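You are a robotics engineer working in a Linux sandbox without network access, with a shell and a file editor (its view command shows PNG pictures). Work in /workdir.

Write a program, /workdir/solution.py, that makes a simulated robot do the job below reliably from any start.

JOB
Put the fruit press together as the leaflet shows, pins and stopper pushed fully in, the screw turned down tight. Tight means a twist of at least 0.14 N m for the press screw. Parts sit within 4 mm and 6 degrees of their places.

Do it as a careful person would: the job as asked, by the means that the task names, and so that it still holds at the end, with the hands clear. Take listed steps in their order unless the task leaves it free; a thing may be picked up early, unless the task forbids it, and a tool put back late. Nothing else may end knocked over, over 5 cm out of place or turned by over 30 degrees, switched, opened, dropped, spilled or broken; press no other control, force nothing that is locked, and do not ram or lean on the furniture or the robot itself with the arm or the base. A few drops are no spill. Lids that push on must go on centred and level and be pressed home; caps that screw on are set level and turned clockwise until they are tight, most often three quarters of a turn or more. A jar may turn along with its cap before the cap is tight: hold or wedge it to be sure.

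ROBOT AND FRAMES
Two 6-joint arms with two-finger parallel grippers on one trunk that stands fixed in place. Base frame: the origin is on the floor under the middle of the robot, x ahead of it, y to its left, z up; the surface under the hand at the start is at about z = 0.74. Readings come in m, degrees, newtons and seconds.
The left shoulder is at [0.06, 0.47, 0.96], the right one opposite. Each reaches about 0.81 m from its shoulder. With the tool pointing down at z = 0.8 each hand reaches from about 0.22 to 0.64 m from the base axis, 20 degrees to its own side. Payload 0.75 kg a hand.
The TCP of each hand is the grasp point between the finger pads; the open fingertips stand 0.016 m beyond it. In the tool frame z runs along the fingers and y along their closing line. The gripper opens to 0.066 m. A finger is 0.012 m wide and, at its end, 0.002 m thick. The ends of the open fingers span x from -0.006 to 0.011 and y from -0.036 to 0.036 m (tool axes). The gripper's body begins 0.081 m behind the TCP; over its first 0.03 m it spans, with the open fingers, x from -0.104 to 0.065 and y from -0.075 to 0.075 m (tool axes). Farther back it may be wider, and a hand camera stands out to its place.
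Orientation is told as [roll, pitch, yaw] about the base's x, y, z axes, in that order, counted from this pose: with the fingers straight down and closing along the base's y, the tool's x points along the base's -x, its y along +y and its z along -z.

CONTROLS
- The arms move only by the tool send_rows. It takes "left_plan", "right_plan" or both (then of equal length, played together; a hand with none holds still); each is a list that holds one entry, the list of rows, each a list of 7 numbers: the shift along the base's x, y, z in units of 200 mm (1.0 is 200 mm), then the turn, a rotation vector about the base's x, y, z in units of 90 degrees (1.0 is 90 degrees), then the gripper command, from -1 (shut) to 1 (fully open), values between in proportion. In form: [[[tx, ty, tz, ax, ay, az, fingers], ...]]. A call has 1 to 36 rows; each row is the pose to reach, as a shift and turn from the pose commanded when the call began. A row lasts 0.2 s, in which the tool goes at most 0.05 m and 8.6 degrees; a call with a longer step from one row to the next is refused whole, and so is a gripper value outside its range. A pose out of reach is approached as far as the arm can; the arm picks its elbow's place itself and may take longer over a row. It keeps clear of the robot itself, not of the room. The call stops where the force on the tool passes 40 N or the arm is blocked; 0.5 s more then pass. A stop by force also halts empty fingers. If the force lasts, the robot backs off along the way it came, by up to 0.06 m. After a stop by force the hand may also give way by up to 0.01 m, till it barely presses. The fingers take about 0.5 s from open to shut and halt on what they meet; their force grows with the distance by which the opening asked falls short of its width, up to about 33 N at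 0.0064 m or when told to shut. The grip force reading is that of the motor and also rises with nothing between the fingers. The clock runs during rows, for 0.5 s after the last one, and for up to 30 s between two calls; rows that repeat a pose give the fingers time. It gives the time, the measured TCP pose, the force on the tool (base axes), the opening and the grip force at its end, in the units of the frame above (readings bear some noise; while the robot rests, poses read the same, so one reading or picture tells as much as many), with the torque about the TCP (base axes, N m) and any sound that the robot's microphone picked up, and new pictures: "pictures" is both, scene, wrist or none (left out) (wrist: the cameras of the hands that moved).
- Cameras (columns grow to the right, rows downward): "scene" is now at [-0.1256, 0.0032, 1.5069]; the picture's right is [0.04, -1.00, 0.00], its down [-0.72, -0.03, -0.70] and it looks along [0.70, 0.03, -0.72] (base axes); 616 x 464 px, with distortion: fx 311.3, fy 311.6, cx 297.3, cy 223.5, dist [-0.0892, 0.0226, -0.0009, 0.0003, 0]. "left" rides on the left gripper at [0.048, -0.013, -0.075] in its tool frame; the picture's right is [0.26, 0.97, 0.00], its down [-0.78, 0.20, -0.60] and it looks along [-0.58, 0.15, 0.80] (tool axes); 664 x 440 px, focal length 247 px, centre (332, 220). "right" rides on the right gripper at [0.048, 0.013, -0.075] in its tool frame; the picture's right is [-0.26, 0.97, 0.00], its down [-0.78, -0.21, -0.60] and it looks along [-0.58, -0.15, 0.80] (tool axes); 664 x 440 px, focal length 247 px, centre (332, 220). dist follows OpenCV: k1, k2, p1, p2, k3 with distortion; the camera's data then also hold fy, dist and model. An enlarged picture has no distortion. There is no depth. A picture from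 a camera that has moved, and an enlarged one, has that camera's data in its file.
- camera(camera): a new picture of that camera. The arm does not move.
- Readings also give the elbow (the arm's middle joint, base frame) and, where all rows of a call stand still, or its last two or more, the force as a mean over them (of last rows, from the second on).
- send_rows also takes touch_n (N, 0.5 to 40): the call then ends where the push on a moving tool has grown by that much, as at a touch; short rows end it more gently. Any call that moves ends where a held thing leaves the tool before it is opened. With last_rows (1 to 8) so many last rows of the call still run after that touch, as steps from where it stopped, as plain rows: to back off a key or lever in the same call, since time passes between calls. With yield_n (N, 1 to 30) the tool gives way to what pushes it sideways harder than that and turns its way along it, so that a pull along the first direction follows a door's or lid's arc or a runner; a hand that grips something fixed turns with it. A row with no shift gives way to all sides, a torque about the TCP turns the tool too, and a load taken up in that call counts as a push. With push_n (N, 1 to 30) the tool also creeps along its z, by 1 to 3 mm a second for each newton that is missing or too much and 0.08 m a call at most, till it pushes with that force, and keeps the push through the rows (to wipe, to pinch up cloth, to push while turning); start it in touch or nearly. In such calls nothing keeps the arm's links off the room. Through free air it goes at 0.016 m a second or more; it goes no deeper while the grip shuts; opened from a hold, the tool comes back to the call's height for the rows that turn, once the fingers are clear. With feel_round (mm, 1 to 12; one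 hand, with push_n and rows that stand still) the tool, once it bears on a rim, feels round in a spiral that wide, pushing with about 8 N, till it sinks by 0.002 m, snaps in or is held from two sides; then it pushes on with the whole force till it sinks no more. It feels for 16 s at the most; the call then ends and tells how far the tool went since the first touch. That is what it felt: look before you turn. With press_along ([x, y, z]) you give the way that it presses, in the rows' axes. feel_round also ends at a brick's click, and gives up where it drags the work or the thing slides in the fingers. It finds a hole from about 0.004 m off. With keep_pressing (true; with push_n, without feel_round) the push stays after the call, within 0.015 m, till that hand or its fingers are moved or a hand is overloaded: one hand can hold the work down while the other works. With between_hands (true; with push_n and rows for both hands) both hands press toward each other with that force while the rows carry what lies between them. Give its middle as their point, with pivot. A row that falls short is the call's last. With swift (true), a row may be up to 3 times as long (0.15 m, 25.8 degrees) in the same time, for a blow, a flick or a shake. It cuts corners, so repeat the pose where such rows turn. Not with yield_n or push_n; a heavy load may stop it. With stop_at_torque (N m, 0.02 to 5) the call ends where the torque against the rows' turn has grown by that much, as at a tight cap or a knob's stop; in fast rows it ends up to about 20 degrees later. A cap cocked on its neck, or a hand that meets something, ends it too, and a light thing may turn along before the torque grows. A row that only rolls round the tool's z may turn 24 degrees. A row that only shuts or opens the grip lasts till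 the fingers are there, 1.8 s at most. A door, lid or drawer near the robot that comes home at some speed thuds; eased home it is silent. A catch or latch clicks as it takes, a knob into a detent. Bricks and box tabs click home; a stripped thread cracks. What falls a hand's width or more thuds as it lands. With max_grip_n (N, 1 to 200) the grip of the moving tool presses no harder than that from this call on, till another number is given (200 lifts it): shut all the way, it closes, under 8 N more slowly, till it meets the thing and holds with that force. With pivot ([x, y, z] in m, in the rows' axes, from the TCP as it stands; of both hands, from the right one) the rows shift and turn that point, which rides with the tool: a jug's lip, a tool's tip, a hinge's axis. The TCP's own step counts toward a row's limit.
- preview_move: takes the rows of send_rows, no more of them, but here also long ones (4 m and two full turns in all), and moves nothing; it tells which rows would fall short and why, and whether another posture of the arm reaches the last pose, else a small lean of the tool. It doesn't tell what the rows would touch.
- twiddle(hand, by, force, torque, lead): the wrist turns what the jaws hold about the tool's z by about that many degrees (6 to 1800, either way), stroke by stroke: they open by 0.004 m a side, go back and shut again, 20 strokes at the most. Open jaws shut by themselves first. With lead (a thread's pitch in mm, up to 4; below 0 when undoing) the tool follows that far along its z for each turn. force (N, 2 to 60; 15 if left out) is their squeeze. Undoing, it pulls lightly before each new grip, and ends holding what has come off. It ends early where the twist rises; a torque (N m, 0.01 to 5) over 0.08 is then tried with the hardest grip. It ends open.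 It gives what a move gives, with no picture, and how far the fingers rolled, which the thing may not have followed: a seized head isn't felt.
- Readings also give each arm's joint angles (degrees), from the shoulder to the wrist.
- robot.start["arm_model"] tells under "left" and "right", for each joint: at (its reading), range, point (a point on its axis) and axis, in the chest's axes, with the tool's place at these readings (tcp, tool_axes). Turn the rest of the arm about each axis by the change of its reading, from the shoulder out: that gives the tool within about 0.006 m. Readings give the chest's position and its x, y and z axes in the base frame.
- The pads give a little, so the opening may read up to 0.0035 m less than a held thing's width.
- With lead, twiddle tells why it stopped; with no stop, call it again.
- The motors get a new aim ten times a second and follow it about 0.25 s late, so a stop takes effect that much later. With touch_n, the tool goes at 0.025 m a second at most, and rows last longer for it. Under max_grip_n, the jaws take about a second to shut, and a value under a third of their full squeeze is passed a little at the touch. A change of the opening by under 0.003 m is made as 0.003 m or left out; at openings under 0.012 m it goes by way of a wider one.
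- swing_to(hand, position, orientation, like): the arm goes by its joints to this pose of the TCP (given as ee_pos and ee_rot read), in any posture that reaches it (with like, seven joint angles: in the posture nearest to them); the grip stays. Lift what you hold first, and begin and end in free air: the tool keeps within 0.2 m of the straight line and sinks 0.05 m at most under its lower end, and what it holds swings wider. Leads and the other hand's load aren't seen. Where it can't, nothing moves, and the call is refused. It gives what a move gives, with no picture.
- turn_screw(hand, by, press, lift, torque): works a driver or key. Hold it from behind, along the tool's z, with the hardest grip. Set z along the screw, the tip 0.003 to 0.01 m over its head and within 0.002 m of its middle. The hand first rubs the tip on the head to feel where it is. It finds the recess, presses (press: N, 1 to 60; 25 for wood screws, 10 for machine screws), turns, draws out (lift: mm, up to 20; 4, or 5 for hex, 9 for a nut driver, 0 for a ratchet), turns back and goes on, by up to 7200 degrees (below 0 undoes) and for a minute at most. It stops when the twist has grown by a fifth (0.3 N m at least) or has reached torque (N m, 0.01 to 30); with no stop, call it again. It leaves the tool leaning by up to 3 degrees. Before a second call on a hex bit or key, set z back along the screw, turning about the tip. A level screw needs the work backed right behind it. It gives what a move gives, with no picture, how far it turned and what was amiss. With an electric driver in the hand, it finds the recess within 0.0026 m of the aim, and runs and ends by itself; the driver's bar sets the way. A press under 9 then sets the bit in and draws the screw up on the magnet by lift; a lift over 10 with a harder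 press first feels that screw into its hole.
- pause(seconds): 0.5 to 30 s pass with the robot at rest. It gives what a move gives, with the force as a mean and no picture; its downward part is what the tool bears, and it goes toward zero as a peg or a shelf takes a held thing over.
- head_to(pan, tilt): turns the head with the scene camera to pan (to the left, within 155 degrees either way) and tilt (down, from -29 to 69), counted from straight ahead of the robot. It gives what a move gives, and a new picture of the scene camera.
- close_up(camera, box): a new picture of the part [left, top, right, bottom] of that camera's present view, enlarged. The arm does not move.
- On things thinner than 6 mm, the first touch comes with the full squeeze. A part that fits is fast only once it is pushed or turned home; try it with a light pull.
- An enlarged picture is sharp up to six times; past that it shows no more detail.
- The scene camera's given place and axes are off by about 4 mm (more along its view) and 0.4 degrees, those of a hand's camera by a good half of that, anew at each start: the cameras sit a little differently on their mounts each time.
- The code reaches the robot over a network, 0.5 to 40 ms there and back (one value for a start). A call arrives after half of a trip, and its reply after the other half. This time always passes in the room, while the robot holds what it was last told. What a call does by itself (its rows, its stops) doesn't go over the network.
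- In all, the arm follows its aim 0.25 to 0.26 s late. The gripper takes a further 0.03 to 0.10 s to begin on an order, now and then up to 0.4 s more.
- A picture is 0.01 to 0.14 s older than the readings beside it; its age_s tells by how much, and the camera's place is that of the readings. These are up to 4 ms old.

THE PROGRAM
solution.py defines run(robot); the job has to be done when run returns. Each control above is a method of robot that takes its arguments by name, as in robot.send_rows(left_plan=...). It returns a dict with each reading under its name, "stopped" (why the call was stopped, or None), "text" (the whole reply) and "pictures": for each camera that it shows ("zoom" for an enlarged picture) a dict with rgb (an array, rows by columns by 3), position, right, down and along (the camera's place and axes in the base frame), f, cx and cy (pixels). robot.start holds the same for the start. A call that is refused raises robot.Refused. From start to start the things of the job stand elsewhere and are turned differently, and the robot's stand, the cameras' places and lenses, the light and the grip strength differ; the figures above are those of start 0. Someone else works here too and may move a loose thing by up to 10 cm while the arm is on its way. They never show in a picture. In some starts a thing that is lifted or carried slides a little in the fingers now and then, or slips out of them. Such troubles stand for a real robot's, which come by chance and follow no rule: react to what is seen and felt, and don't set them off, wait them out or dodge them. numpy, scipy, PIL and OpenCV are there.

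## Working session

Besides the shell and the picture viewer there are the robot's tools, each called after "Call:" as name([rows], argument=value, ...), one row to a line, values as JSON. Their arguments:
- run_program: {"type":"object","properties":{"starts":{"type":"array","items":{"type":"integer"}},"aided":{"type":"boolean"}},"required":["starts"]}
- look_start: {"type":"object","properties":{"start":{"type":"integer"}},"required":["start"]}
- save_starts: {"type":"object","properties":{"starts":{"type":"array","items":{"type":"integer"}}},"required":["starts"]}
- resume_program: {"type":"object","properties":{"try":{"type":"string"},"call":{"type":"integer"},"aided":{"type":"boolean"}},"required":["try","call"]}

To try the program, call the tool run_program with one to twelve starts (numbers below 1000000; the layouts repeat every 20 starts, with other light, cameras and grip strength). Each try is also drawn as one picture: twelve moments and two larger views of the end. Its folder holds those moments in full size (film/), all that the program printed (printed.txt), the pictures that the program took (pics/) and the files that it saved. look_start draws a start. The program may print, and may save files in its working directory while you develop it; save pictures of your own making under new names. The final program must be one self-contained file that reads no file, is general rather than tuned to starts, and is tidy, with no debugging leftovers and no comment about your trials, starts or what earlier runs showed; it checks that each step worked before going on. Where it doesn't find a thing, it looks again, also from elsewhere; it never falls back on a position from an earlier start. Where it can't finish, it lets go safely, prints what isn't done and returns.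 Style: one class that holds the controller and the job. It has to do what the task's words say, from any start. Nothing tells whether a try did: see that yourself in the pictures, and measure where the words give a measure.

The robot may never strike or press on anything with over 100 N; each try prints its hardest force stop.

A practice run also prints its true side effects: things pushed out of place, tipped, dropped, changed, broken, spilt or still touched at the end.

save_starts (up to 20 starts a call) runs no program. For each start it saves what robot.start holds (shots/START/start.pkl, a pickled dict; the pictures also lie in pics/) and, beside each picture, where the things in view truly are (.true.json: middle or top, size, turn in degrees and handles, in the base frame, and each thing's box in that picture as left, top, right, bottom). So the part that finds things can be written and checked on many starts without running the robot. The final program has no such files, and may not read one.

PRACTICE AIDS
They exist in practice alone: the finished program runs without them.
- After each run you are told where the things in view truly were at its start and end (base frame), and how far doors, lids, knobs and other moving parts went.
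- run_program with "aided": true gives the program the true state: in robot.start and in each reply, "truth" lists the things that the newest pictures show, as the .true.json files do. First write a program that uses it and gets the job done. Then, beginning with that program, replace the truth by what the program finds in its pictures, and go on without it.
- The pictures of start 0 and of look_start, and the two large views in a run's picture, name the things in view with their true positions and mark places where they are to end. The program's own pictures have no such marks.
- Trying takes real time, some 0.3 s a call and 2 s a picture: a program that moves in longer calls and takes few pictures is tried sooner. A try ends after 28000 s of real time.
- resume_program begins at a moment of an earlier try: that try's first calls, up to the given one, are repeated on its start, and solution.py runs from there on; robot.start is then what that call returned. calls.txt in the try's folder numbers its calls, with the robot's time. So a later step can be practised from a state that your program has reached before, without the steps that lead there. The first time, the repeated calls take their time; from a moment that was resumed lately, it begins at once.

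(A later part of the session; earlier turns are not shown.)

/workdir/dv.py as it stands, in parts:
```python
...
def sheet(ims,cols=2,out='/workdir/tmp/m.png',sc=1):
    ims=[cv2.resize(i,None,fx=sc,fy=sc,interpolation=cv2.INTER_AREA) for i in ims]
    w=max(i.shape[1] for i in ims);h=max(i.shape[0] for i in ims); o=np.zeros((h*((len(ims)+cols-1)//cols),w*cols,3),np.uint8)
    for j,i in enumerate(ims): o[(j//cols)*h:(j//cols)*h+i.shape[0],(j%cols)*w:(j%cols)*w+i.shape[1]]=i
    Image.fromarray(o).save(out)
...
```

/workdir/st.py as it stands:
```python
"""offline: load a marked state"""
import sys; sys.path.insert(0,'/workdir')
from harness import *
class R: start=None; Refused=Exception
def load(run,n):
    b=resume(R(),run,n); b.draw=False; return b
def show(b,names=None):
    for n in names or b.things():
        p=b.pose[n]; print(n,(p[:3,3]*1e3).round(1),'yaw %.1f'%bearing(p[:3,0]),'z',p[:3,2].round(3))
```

```bash
cd /workdir && for d in runs/049_*; do cp $d/out.txt $d/printed.txt; echo == $d; grep -E "Mishap|INJECT|STOP|Not done|recognise|spot|>>|MARK stave" $d/out.txt | cut -c1-150 | uniq -c | sed 's/^ *1 //' | head -48; done
```

```text
== runs/049_start0
44 >> stave 3 left 1.001 [ -2.5   0.  108. ] [ 0.   -0.87 -0.5 ] 0.0
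== MARK stave 3 77 t 154.3 cpu 66
77 >> stave 5 left 1.434 [ -2.5   0.  108. ] [ 0.   -0.64 -0.77] 0.0
== MARK stave 5 109 t 205.9 cpu 82
109 >> stave 1 left 3.1 [ -2.5   0.  108. ] [ 0.    0.64 -0.77] 0.0
== MARK stave 1 138 t 249.5 cpu 96
138 >> stave 2 left 0.748 [ -2.5   0.  108. ] [ 0.   -0.64 -0.77] 0.0
150 INJECT stave 2 row 11 [0.35 0.31 0.82]
Mishap: the stave 2 has slipped out of the fingers.
170 recognise stave 2 0.855 225.143 0.83/80 0.88/85 0.79/94 [0.49 0.23 0.75] [ 0.24  0.97 -0.  ]
170 >> stave 2 left 1.687 [-14.89   0.   118.83] [ 0.94  0.   -0.34] 1.5
199 >> stave 2 left 0.761 [ -2.5   0.  108. ] [ 0.   -0.64 -0.77] 0.3
== MARK stave 2 229 t 408.9 cpu 154
229 >> stave 7 left 2.661 [-14.26  -0.   113.15] [ 0.77  0.   -0.64] 1.3
241 INJECT stave 7 row 13 [0.76 0.13 0.94]
Mishap: the stave 7 has slipped out of the fingers.
259 recognise stave 7 0.871 154.826 0.83/97 0.91/67 0.31/10 [0.72 0.13 0.75] [-0.06  1.    0.01]
      9 Mishap: no grasp serves for the stave 7.
Not done: stave 0, stave 4, stave 6, stave 7, wide hoop, narrow hoop, plunger, cap, yoke, pin 0, pin 1, screw, stopper, tightening the screw
== runs/049_start1
44 >> stave 3 left 1.0 [ -2.5   0.  108. ] [ 0.   -0.87 -0.5 ] 0.0
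== MARK stave 3 73 t 145.9 cpu 66
73 >> stave 5 left 1.52 [ -2.5   0.  108. ] [ 0.   -0.64 -0.77] 0.0
84 INJECT stave 5 row 11 [0.7  0.17 1.17]
Mishap: the stave 5 has slipped out of the fingers.
104 recognise stave 5 0.224 41.0 0.00/43 0.39/69 0.20/66 [0.58 0.35 0.76] [ 0.09 -0.99 -0.1 ]
109 recognise stave 5 0.305 67.99 0.13/61 0.31/77 0.39/81 [0.58 0.36 0.76] [-0.04 -1.    0.02]
114 recognise stave 5 0.336 75.658 0.16/62 0.39/79 0.41/80 [0.58 0.36 0.76] [-0. -1.  0.]
124 recognise stave 5 0.302 72.049 0.07/88 0.30/49 0.49/98 [0.51 0.29 0.83] [ 0.63  0.17 -0.76]
129 recognise stave 5 0.253 63.069 0.04/87 0.30/77 0.38/97 [0.51 0.34 0.83] [ 0.63  0.07 -0.77]
134 recognise stave 5 0.233 57.204 0.05/89 0.26/56 0.34/97 [0.51 0.36 0.83] [ 0.62  0.19 -0.76]
150 recognise stave 5 0.804 111.904 0.87/83 0.24/17 0.86/34 [0.7  0.34 0.75] [ 0.33 -0.94  0.01]
      9 Mishap: no grasp serves for the stave 5.
Not done: stave 0, stave 1, stave 2, stave 4, stave 5, stave 6, stave 7, wide hoop, narrow hoop, plunger, cap, yoke, pin 0, pin 1, screw, stopper, tig
== runs/049_start2
49 >> stave 3 left 1.111 [ -2.5   0.  108. ] [ 0.   -0.87 -0.5 ] 0.0
60 INJECT stave 3 row 3 [0.61 0.25 0.8 ]
Mishap: the stave 3 has slipped out of the fingers.
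78 recognise stave 3 0.872 235.223 0.92/73 0.78/94 0.87/99 [0.6  0.25 0.77] [-0.98  0.11 -0.16]
78 >> stave 3 left 2.49 [ 7.51 -0.   83.86] [-0.94  0.   -0.34] 2.0
108 >> stave 2 left 1.146 [ -2.5   0.  108. ] [ 0.   -0.87 -0.5 ] 0.0
120 INJECT stave 2 row 3 [0.61 0.31 0.85]
Mishap: the stave 2 has slipped out of the fingers.
141 recognise stave 3 0.238 74.98 0.01/102 0.36/106 0.34/103 [0.58 0.29 0.76] [-0.63  0.22  0.75]
146 recognise stave 3 0.266 81.242 0.07/102 0.30/100 0.38/99 [0.56 0.33 0.8 ] [ 0.26 -0.91 -0.31]
156 recognise stave 3 0.775 169.147 0.73/65 0.81/93 0.69/56 [0.49 0.27 0.75] [ 0.51 -0.86 -0.  ]
172 recognise stave 2 0.288 76.095 0.12/80 0.38/90 0.33/90 [0.58 0.24 0.76] [ 0.01  1.   -0.01]
177 recognise stave 2 0.28 75.454 0.10/80 0.37/93 0.33/92 [0.58 0.34 0.76] [-0.01 -1.    0.01]
182 recognise stave 2 0.278 74.934 0.11/80 0.35/93 0.32/92 [0.58 0.34 0.76] [-0.01 -1.    0.02]
192 recognise stave 2 0.248 46.0 0.06/59 0.25/60 0.38/63 [0.62 0.26 0.76] [ 0.08  0.99 -0.08]
197 recognise stave 2 0.322 78.811 0.32/65 0.32/91 0.31/84 [0.61 0.35 0.77] [-0.01 -1.    0.04]
202 recognise stave 2 0.262 70.612 0.27/80 0.16/92 0.33/93 [0.59 0.24 0.76] [ 0.01  1.   -0.08]
212 recognise stave 2 0.202 45.33 0.05/90 0.34/94 0.26/39 [0.61 0.33 0.76] [-0.38 -0.84  0.39]
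217 recognise stave 2 0.204 46.998 0.05/92 0.26/93 0.33/42 [0.58 0.24 0.8 ] [ 0.33  0.88 -0.34]
222 recognise stave 2 0.22 51.46 0.07/93 0.35/95 0.22/42 [0.59 0.25 0.79] [ 0.33  0.89 -0.32]
238 recognise stave 2 0.683 118.757 0.64/81 0.81/66 0.37/22 [0.6  0.24 0.77] [ 0.8  -0.59 -0.1 ]
238 spot [0.28 0.   0.75] [1. 0. 0.] 251.515 279.483
238 spot [ 0.34 -0.    0.75] [-1.  0.  0.] 183.853 282.853
238 spot [0.34 0.06 0.75] [-1.  0.  0.] 191.472 290.472
238 spot [ 0.28 -0.06  0.75] [1. 0. 0.] 235.424 334.424
Mishap: the stave 2 cannot be put in its place as it is held.
276 recognise stave 2 0.847 213.757 0.91/73 0.83/88 0.74/87 [0.29 0.04 0.75] [ 0.81 -0.59 -0.  ]
276 >> stave 2 left 9.001 [ 9.6 -0.  80. ] [-1.  0. -0.] 2.0
304 >> stave 3 left 8.539 [-14.04  -0.    76.35] [ 0.94  0.   -0.34] 2.3
339 >> stave 3 left 1.492 [ -2.5   0.  108. ] [ 0.   -0.94 -0.34] 0.0
== MARK stave 3 368 t 755.5 cpu 524
368 >> stave 4 left 2.39 [ -2.5   0.  108. ] [ 0.   -0.5  -0.87] 0.0
== MARK stave 4 399 t 801.9 cpu 536
399 >> stave 0 left 5.795 [ -2.5   0.  108. ] [ 0.    0.77 -0.64] 0.3
409 INJECT stave 0 row 11 [0.61 0.37 0.9 ]
Mishap: the stave 0 has slipped out of the fingers.
429 recognise stave 0 0.426 91.713 0.41/57 0.52/77 0.30/77 [0.59 0.27 0.75] [ 0.  1. -0.]
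434 recognise stave 0 0.426 88.685 0.41/55 0.52/75 0.32/75 [0.59 0.28 0.75] [0. 1. 0.]
439 recognise stave 0 0.241 68.748 0.02/100 0.49/105 0.18/77 [0.51 0.32 0.84] [ 0.67 -0.1  -0.73]
449 recognise stave 0 0.212 44.055 0.04/53 0.39/78 0.11/77 [0.59 0.3  0.75] [-0.04  1.    0.04]
454 recognise stave 0 0.724 102.527 0.94/44 0.59/46 0.57/47 [0.6  0.29 0.75] [ 0.    1.   -0.01]
      9 Mishap: no grasp serves for the stave 0.
Not done: stave 0, stave 1, stave 2, stave 5, stave 6, stave 7, wide hoop, narrow hoop, plunger, cap, yoke, pin 0, pin 1, screw, stopper, tightening t
== runs/049_start3
44 >> stave 2 left 1.0 [ -2.5   0.  108. ] [ 0.   -0.87 -0.5 ] 0.0
55 INJECT stave 2 row 8 [0.61 0.29 0.91]
Mishap: the stave 2 has slipped out of the fingers.
77 recognise stave 2 0.232 63.0 0.02/81 0.23/99 0.37/88 [0.58 0.22 0.76] [-0.36  0.83  0.42]
87 recognise stave 2 0.487 101.766 0.04/64 0.59/69 0.74/69 [0.6  0.28 0.75] [-0.1   0.99  0.11]
92 recognise stave 2 0.506 56.645 0.00/22 0.57/44 0.53/44 [0.61 0.29 0.74] [-0.17  0.97  0.19]
97 recognise stave 2 0.423 56.413 0.00/30 0.42/49 0.65/49 [0.58 0.41 0.76] [ 0.21 -0.95 -0.24]
107 recognise stave 2 0.25 67.171 0.05/83 0.27/75 0.33/107 [0.5  0.32 0.84] [ 0.64  0.04 -0.77]
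123 recognise stave 2 0.3 64.468 0.07/53 0.47/81 0.20/76 [0.58 0.41 0.76] [ 0.06 -1.   -0.06]
128 recognise stave 2 0.518 73.329 0.94/45 0.33/46 0.27/47 [0.6  0.41 0.74] [-0.01 -0.99  0.13]
133 recognise stave 2 0.268 61.334 0.18/64 0.38/82 0.20/78 [0.58 0.29 0.76] [ 0.04  1.   -0.06]
143 recognise stave 2 0.343 25.0 0.08/34 0.48/20 0.50/13 [0.62 0.26 0.75] [ 0.07  0.99 -0.08]
165 recognise stave 2 0.45 60.257 0.08/36 0.61/47 0.51/49 [0.59 0.46 0.76] [ 0.1  -0.99 -0.11]
171 recognise stave 2 0.537 85.439 0.38/42 0.57/55 0.59/57 [0.59 0.34 0.75] [-0.01  1.    0.  ]
      9 Mishap: no grasp serves for the stave 2.
Not done: stave 0, stave 1, stave 2, stave 3, stave 4, stave 5, stave 6, stave 7, wide hoop, narrow hoop, plunger, cap, yoke, pin 0, pin 1, screw, sto
```

```bash
cd /workdir && cat cp.py fs.py rv.py dv.py; ls runs/049_start3/film | head -20; grep -v watch runs/049_start3/out.txt | sed -n '/INJECT/,/no grasp/p' | cut -c1-170
```

```text
"""sheet of a run's raw pictures by call number range: cp.py RUN cols scale a b [step] [camfilter]"""
import sys,glob,os,numpy as np,cv2
from PIL import Image
from dv import sheet
run,cols,sc,a,b=sys.argv[1],int(sys.argv[2]),float(sys.argv[3]),int(sys.argv[4]),int(sys.argv[5]); step=int(sys.argv[6]) if len(sys.argv)>6 else 1
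calls=[l.split() for l in open(f'runs/{run}/calls.txt')]
ns=[(int(c[0]),c[1]) for c in calls if c[3] in('camera','close_up','head_to')]
fs=sorted([f for f in glob.glob(f'runs/{run}/pics/*.png') if int(os.path.basename(f).split('_')[0])>0],key=lambda f:int(os.path.basename(f).split('_')[0]))
ims=[]
for (n,t),f in zip(ns,fs):
    if a<=n<=b and (len(sys.argv)<8 or sys.argv[7] in f):
        im=cv2.resize(np.array(Image.open(f).convert('RGB')),None,fx=sc,fy=sc,interpolation=cv2.INTER_AREA); cv2.putText(im,f'{n} {t}s',(4,14),0,.5,(0,255,255),1); ims.append(im)
print(len(ns),len(fs),len(ims[::step])); sheet(ims[::step],cols)
import sys,glob
from dv import *
from PIL import ImageDraw
run=sorted(glob.glob(f"/workdir/runs/{sys.argv[1]}*"))[0]; ims=[]
for n in sys.argv[4:]:
    f=glob.glob(f'{run}/pics/{int(n[1:]):03d}_*.png')[0] if n[0]=='r' else f'{run}/fits/{int(n):04d}.jpg'
    i=Image.open(f).convert('RGB'); ImageDraw.Draw(i).text((3,3),n,fill=(255,255,0),font_size=20); ims.append(np.array(i))
sheet(ims,int(sys.argv[2]),sc=float(sys.argv[3]))
"""re-do a recorded fit offline: b,views,free,names=redo(run,n)"""
from st import *
from dv import *
import glob,json,re
def picfile(run,n):
    k=0
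    for l in open(f'/workdir/runs/{run}/calls.txt'): pass
def pics(run):
    """call number -> picture file"""
    log=pickle.load(open(f'/workdir/runs/{run}/log.pkl','rb')); fs=sorted(glob.glob(f'/workdir/runs/{run}/pics/*.png')); 
    fs=[f for f in fs if int(os.path.basename(f).split('_')[0])>0]; fs.sort(key=lambda f:int(os.path.basename(f).split('_')[0]))
    ns=[n for n,k,t in log if k in('camera','close_up','head_to')]
    return dict(zip(ns,fs))
def view(b,run,n,cam=None):
    f=pics(run)[n]; d=json.load(open(f[:-3]+'json')); d['rgb']=np.array(Image.open(f).convert('RGB'))
    v=b.view_of(cam or {'zoom':'scene'}.get(f[:-4].split('_')[-1],f[:-4].split('_')[-1]),d); v.n=n; return v
def redo(run,n,which=0):
    fs=sorted(glob.glob(f'/workdir/runs/{run}/fits/{n:04d}_*.pkl'),key=lambda f:int(f[:-4].split('_')[-1]))
    st=sorted(int(f[:-4].split('_')[-1]) for f in glob.glob(f'/workdir/runs/{run}/state_*.pkl'))
    b=load(run,max([s for s in st if s<=n] or st[:1]))
    b.pose,b.parent,free,names,hunt,vs=pickle.load(open(fs[which],'rb'))
    return b,[view(b,run,v[3],v[0]) for v in vs],free,names
"""offline helpers"""
import pickle, glob, json, time
from press import *
from PIL import Image
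np.set_printoptions(precision=2,suppress=True,linewidth=200)
def overlay(b,view,names=None,sc=1):
    im=cv2.resize((255*(view.rgb/255.)**.75).astype(np.uint8),None,fx=sc,fy=sc,interpolation=cv2.INTER_CUBIC)
    s=b.samples(view,names or b.things())
    for u in s.where: cv2.circle(im,tuple((((u+.5)*sc-.5)*16).astype(int)),13,(0,255,0),-1,cv2.LINE_AA,4)
    return im
def sheet(ims,cols=2,out='/workdir/tmp/m.png',sc=1):
    ims=[cv2.resize(i,None,fx=sc,fy=sc,interpolation=cv2.INTER_AREA) for i in ims]
    w=max(i.shape[1] for i in ims);h=max(i.shape[0] for i in ims); o=np.zeros((h*((len(ims)+cols-1)//cols),w*cols,3),np.uint8)
    for j,i in enumerate(ims): o[(j//cols)*h:(j//cols)*h+i.shape[0],(j%cols)*w:(j%cols)*w+i.shape[1]]=i
    Image.fromarray(o).save(out)
def true_world(b,layout):
    Z=740
    b.add('base',SHAPES['base'],at(585,50,Z)); b.add('rack',SHAPES['rack'],at(630,345,Z))
    for k,p in enumerate(POCKETS): b.add(f'stave {k}',SHAPES['stave'],b.pose['rack']@p)
    b.add('stand',SHAPES['stand'],at(565,-385,Z)); b.add('yoke',SHAPES['yoke'],at(565,-385,Z+4))
    b.add('block',SHAPES['block'],at(685.3,-165,Z)); b.add('screw',SHAPES['screw'],at(685.3,-165,Z+4))
    b.add('cradle',SHAPES['cradle'],at(591.7,-255,Z)); b.add('leaflet',SHAPES['leaflet'],b.pose['rack'])
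    for n,s,p in zip(('pin 0','pin 1','stopper'),('pin','pin','stopper'),PIN_SEATS): b.add(n,SHAPES[s],b.pose['cradle']@p)
    for f in glob.glob(f'/workdir/shots/{layout%20}/pics/*.true.json'):
      for t in json.load(open(f))['things']:
        n={'wide black hoop':'wide hoop','narrow bright hoop':'narrow hoop','press plunger':'plunger','thrust cap':'cap'}.get(t['name'])
        if n: b.add(n,SHAPES[n],at(1000*t['centre'][0],1000*t['centre'][1],Z))
00_0s.png
01_40s.png
02_60s.png
03_77s.png
04_100s.png
05_133s.png
06_188s.png
07_265s.png
08_320s.png
09_379s.png
10_444s.png
11_495s.png
55 INJECT stave 2 row 8 [0.61 0.29 0.91]
# 56 heard: thud
Mishap: the stave 2 has slipped out of the fingers.
== MARK mishap 56 t 134.8 cpu 62
61 glance trunk 0.00/0 stave 2 0.10/112 stave 7 0.26/107 leaflet 0.00/0
66 stock stave 7 0.939 146.39
72 match stave 2 0.407 [0.58 0.22 0.77] [-0.37  0.82  0.43]
77 recognise stave 2 0.232 63.0 0.02/81 0.23/99 0.37/88 [0.58 0.22 0.76] [-0.36  0.83  0.42]
77 match stave 2 0.337 [0.58 0.21 0.76] [-0.42  0.77  0.48]
77 match stave 2 0.312 [0.52 0.26 0.85] [ 0.65  0.19 -0.74]
82 match stave 2 0.659 [0.59 0.39 0.76] [ 0.1  -0.99 -0.11]
87 recognise stave 2 0.487 101.766 0.04/64 0.59/69 0.74/69 [0.6  0.28 0.75] [-0.1   0.99  0.11]
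87 match stave 2 0.583 [0.58 0.4  0.76] [ 0.19 -0.96 -0.21]
92 recognise stave 2 0.506 56.645 0.00/22 0.57/44 0.53/44 [0.61 0.29 0.74] [-0.17  0.97  0.19]
92 match stave 2 0.562 [0.58 0.41 0.76] [ 0.21 -0.95 -0.23]
97 recognise stave 2 0.423 56.413 0.00/30 0.42/49 0.65/49 [0.58 0.41 0.76] [ 0.21 -0.95 -0.24]
102 match stave 2 0.39 [0.57 0.33 0.75] [-0.63 -0.02  0.78]
107 recognise stave 2 0.25 67.171 0.05/83 0.27/75 0.33/107 [0.5  0.32 0.84] [ 0.64  0.04 -0.77]
107 match stave 2 0.335 [0.55 0.26 0.82] [ 0.43  0.81 -0.41]
107 match stave 2 0.334 [0.56 0.27 0.82] [ 0.41  0.82 -0.4 ]
118 match stave 2 0.507 [0.58 0.41 0.76] [ 0.06 -1.   -0.07]
123 recognise stave 2 0.3 64.468 0.07/53 0.47/81 0.20/76 [0.58 0.41 0.76] [ 0.06 -1.   -0.06]
123 match stave 2 0.488 [0.58 0.3  0.76] [ 0.15  0.97 -0.18]
128 recognise stave 2 0.518 73.329 0.94/45 0.33/46 0.27/47 [0.6  0.41 0.74] [-0.01 -0.99  0.13]
128 match stave 2 0.42 [0.58 0.28 0.76] [ 0.06  1.   -0.07]
133 recognise stave 2 0.268 61.334 0.18/64 0.38/82 0.20/78 [0.58 0.29 0.76] [ 0.04  1.   -0.06]
138 match stave 2 0.436 [0.62 0.26 0.76] [ 0.01  1.   -0.06]
143 recognise stave 2 0.343 25.0 0.08/34 0.48/20 0.50/13 [0.62 0.26 0.75] [ 0.07  0.99 -0.08]
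143 match stave 2 0.343 [0.61 0.36 0.77] [ 0. -1.  0.]
143 match stave 2 0.336 [0.62 0.27 0.76] [-0.15  0.98 -0.09]
160 match stave 2 0.571 [0.59 0.46 0.76] [ 0.05 -0.99 -0.16]
165 recognise stave 2 0.45 60.257 0.08/36 0.61/47 0.51/49 [0.59 0.46 0.76] [ 0.1  -0.99 -0.11]
165 match stave 2 0.565 [0.59 0.45 0.76] [ 0.02 -1.   -0.06]
171 recognise stave 2 0.537 85.439 0.38/42 0.57/55 0.59/57 [0.59 0.34 0.75] [-0.01  1.    0.  ]
== MARK ready 171 t 423.9 cpu 329
Mishap: no grasp serves for the stave 2.
```

View /workdir/runs/049_start3/film.png

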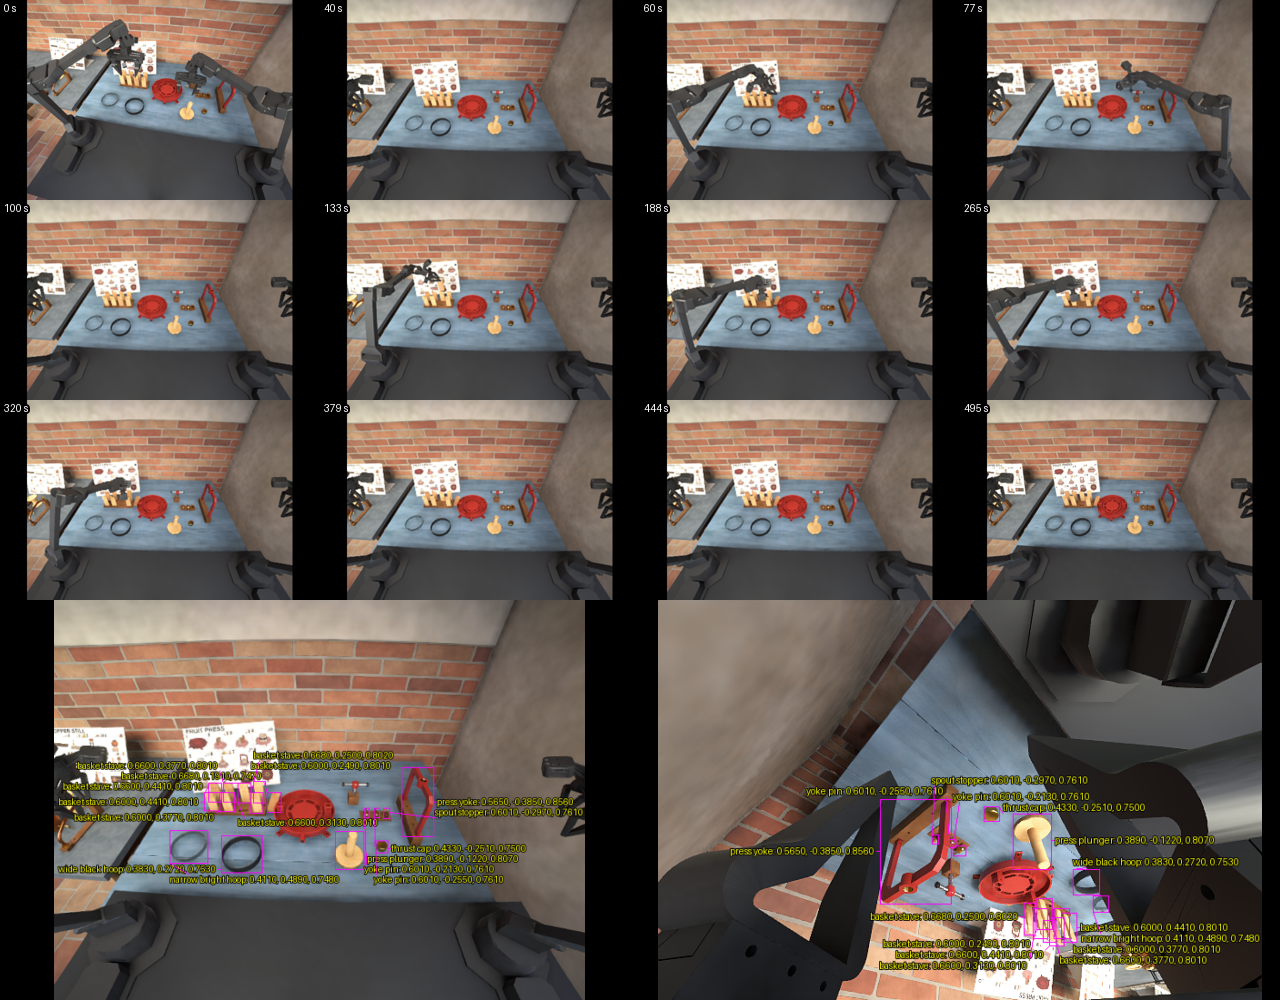

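```bash
cd /workdir && python cp.py 049_start3 3 0.62 72 84 && cp tmp/m.png tmp/m1.png && python cp.py 049_start3 3 0.62 108 118
```

```text
142 142 10
142 142 10
```

View /workdir/tmp/m1.png

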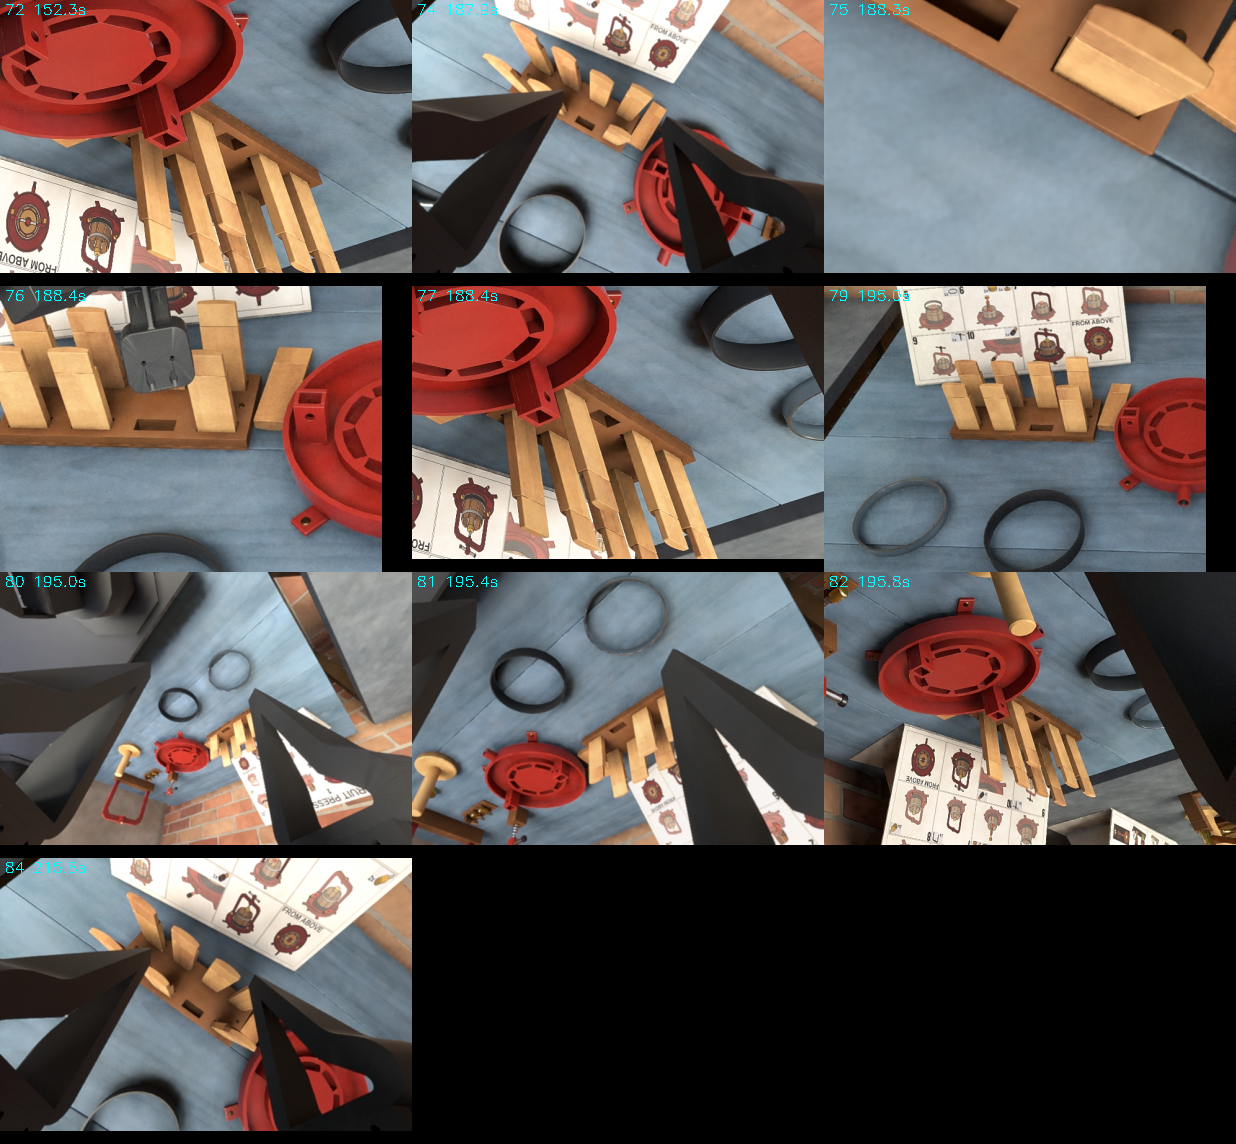

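```bash
cd /workdir && python - <<'EOF'
from dv import *
import glob
ims=[]
for k in range(20):
    f=glob.glob(f'shots/{k}/pics/*scene.png')[0]
    ims.append(np.array(Image.open(f).convert('RGB'))[120:330,110:520])
sheet(ims,4,sc=.7)
EOF
grep -n "hidden(" src/*.py | cut -c1-160; ls tmp/*.py | tr '\n' ' ' | cut -c1-1500
```

```text
src/a_geometry.py:497:def hidden(points, eye, frames, sizes):
src/b_vision.py:142:        keep[keep] = ~hidden(points[keep], eye[:3, 3], *self.solids(screens))
src/c_search.py:100:            chosen = self.random.permutation(np.flatnonzero(~hidden(points, eye, *self.solids(names))))
src/e_survey.py:47:                    cost += 5 * hidden(targets, (pose @ mount)[:3, 3], *obstacles).mean()
tmp/e1.py tmp/e2.py tmp/e3.py tmp/e4.py tmp/hoop1.py tmp/lf.py tmp/pk.py tmp/q1.py tmp/sl.py tmp/sol_dropA.py tmp/sol_dropB.py tmp/sol_full.py tmp/t1.py tmp/t2.py tmp/t3.py tmp/t4.py tmp/t5.py tmp/t54.py 
```

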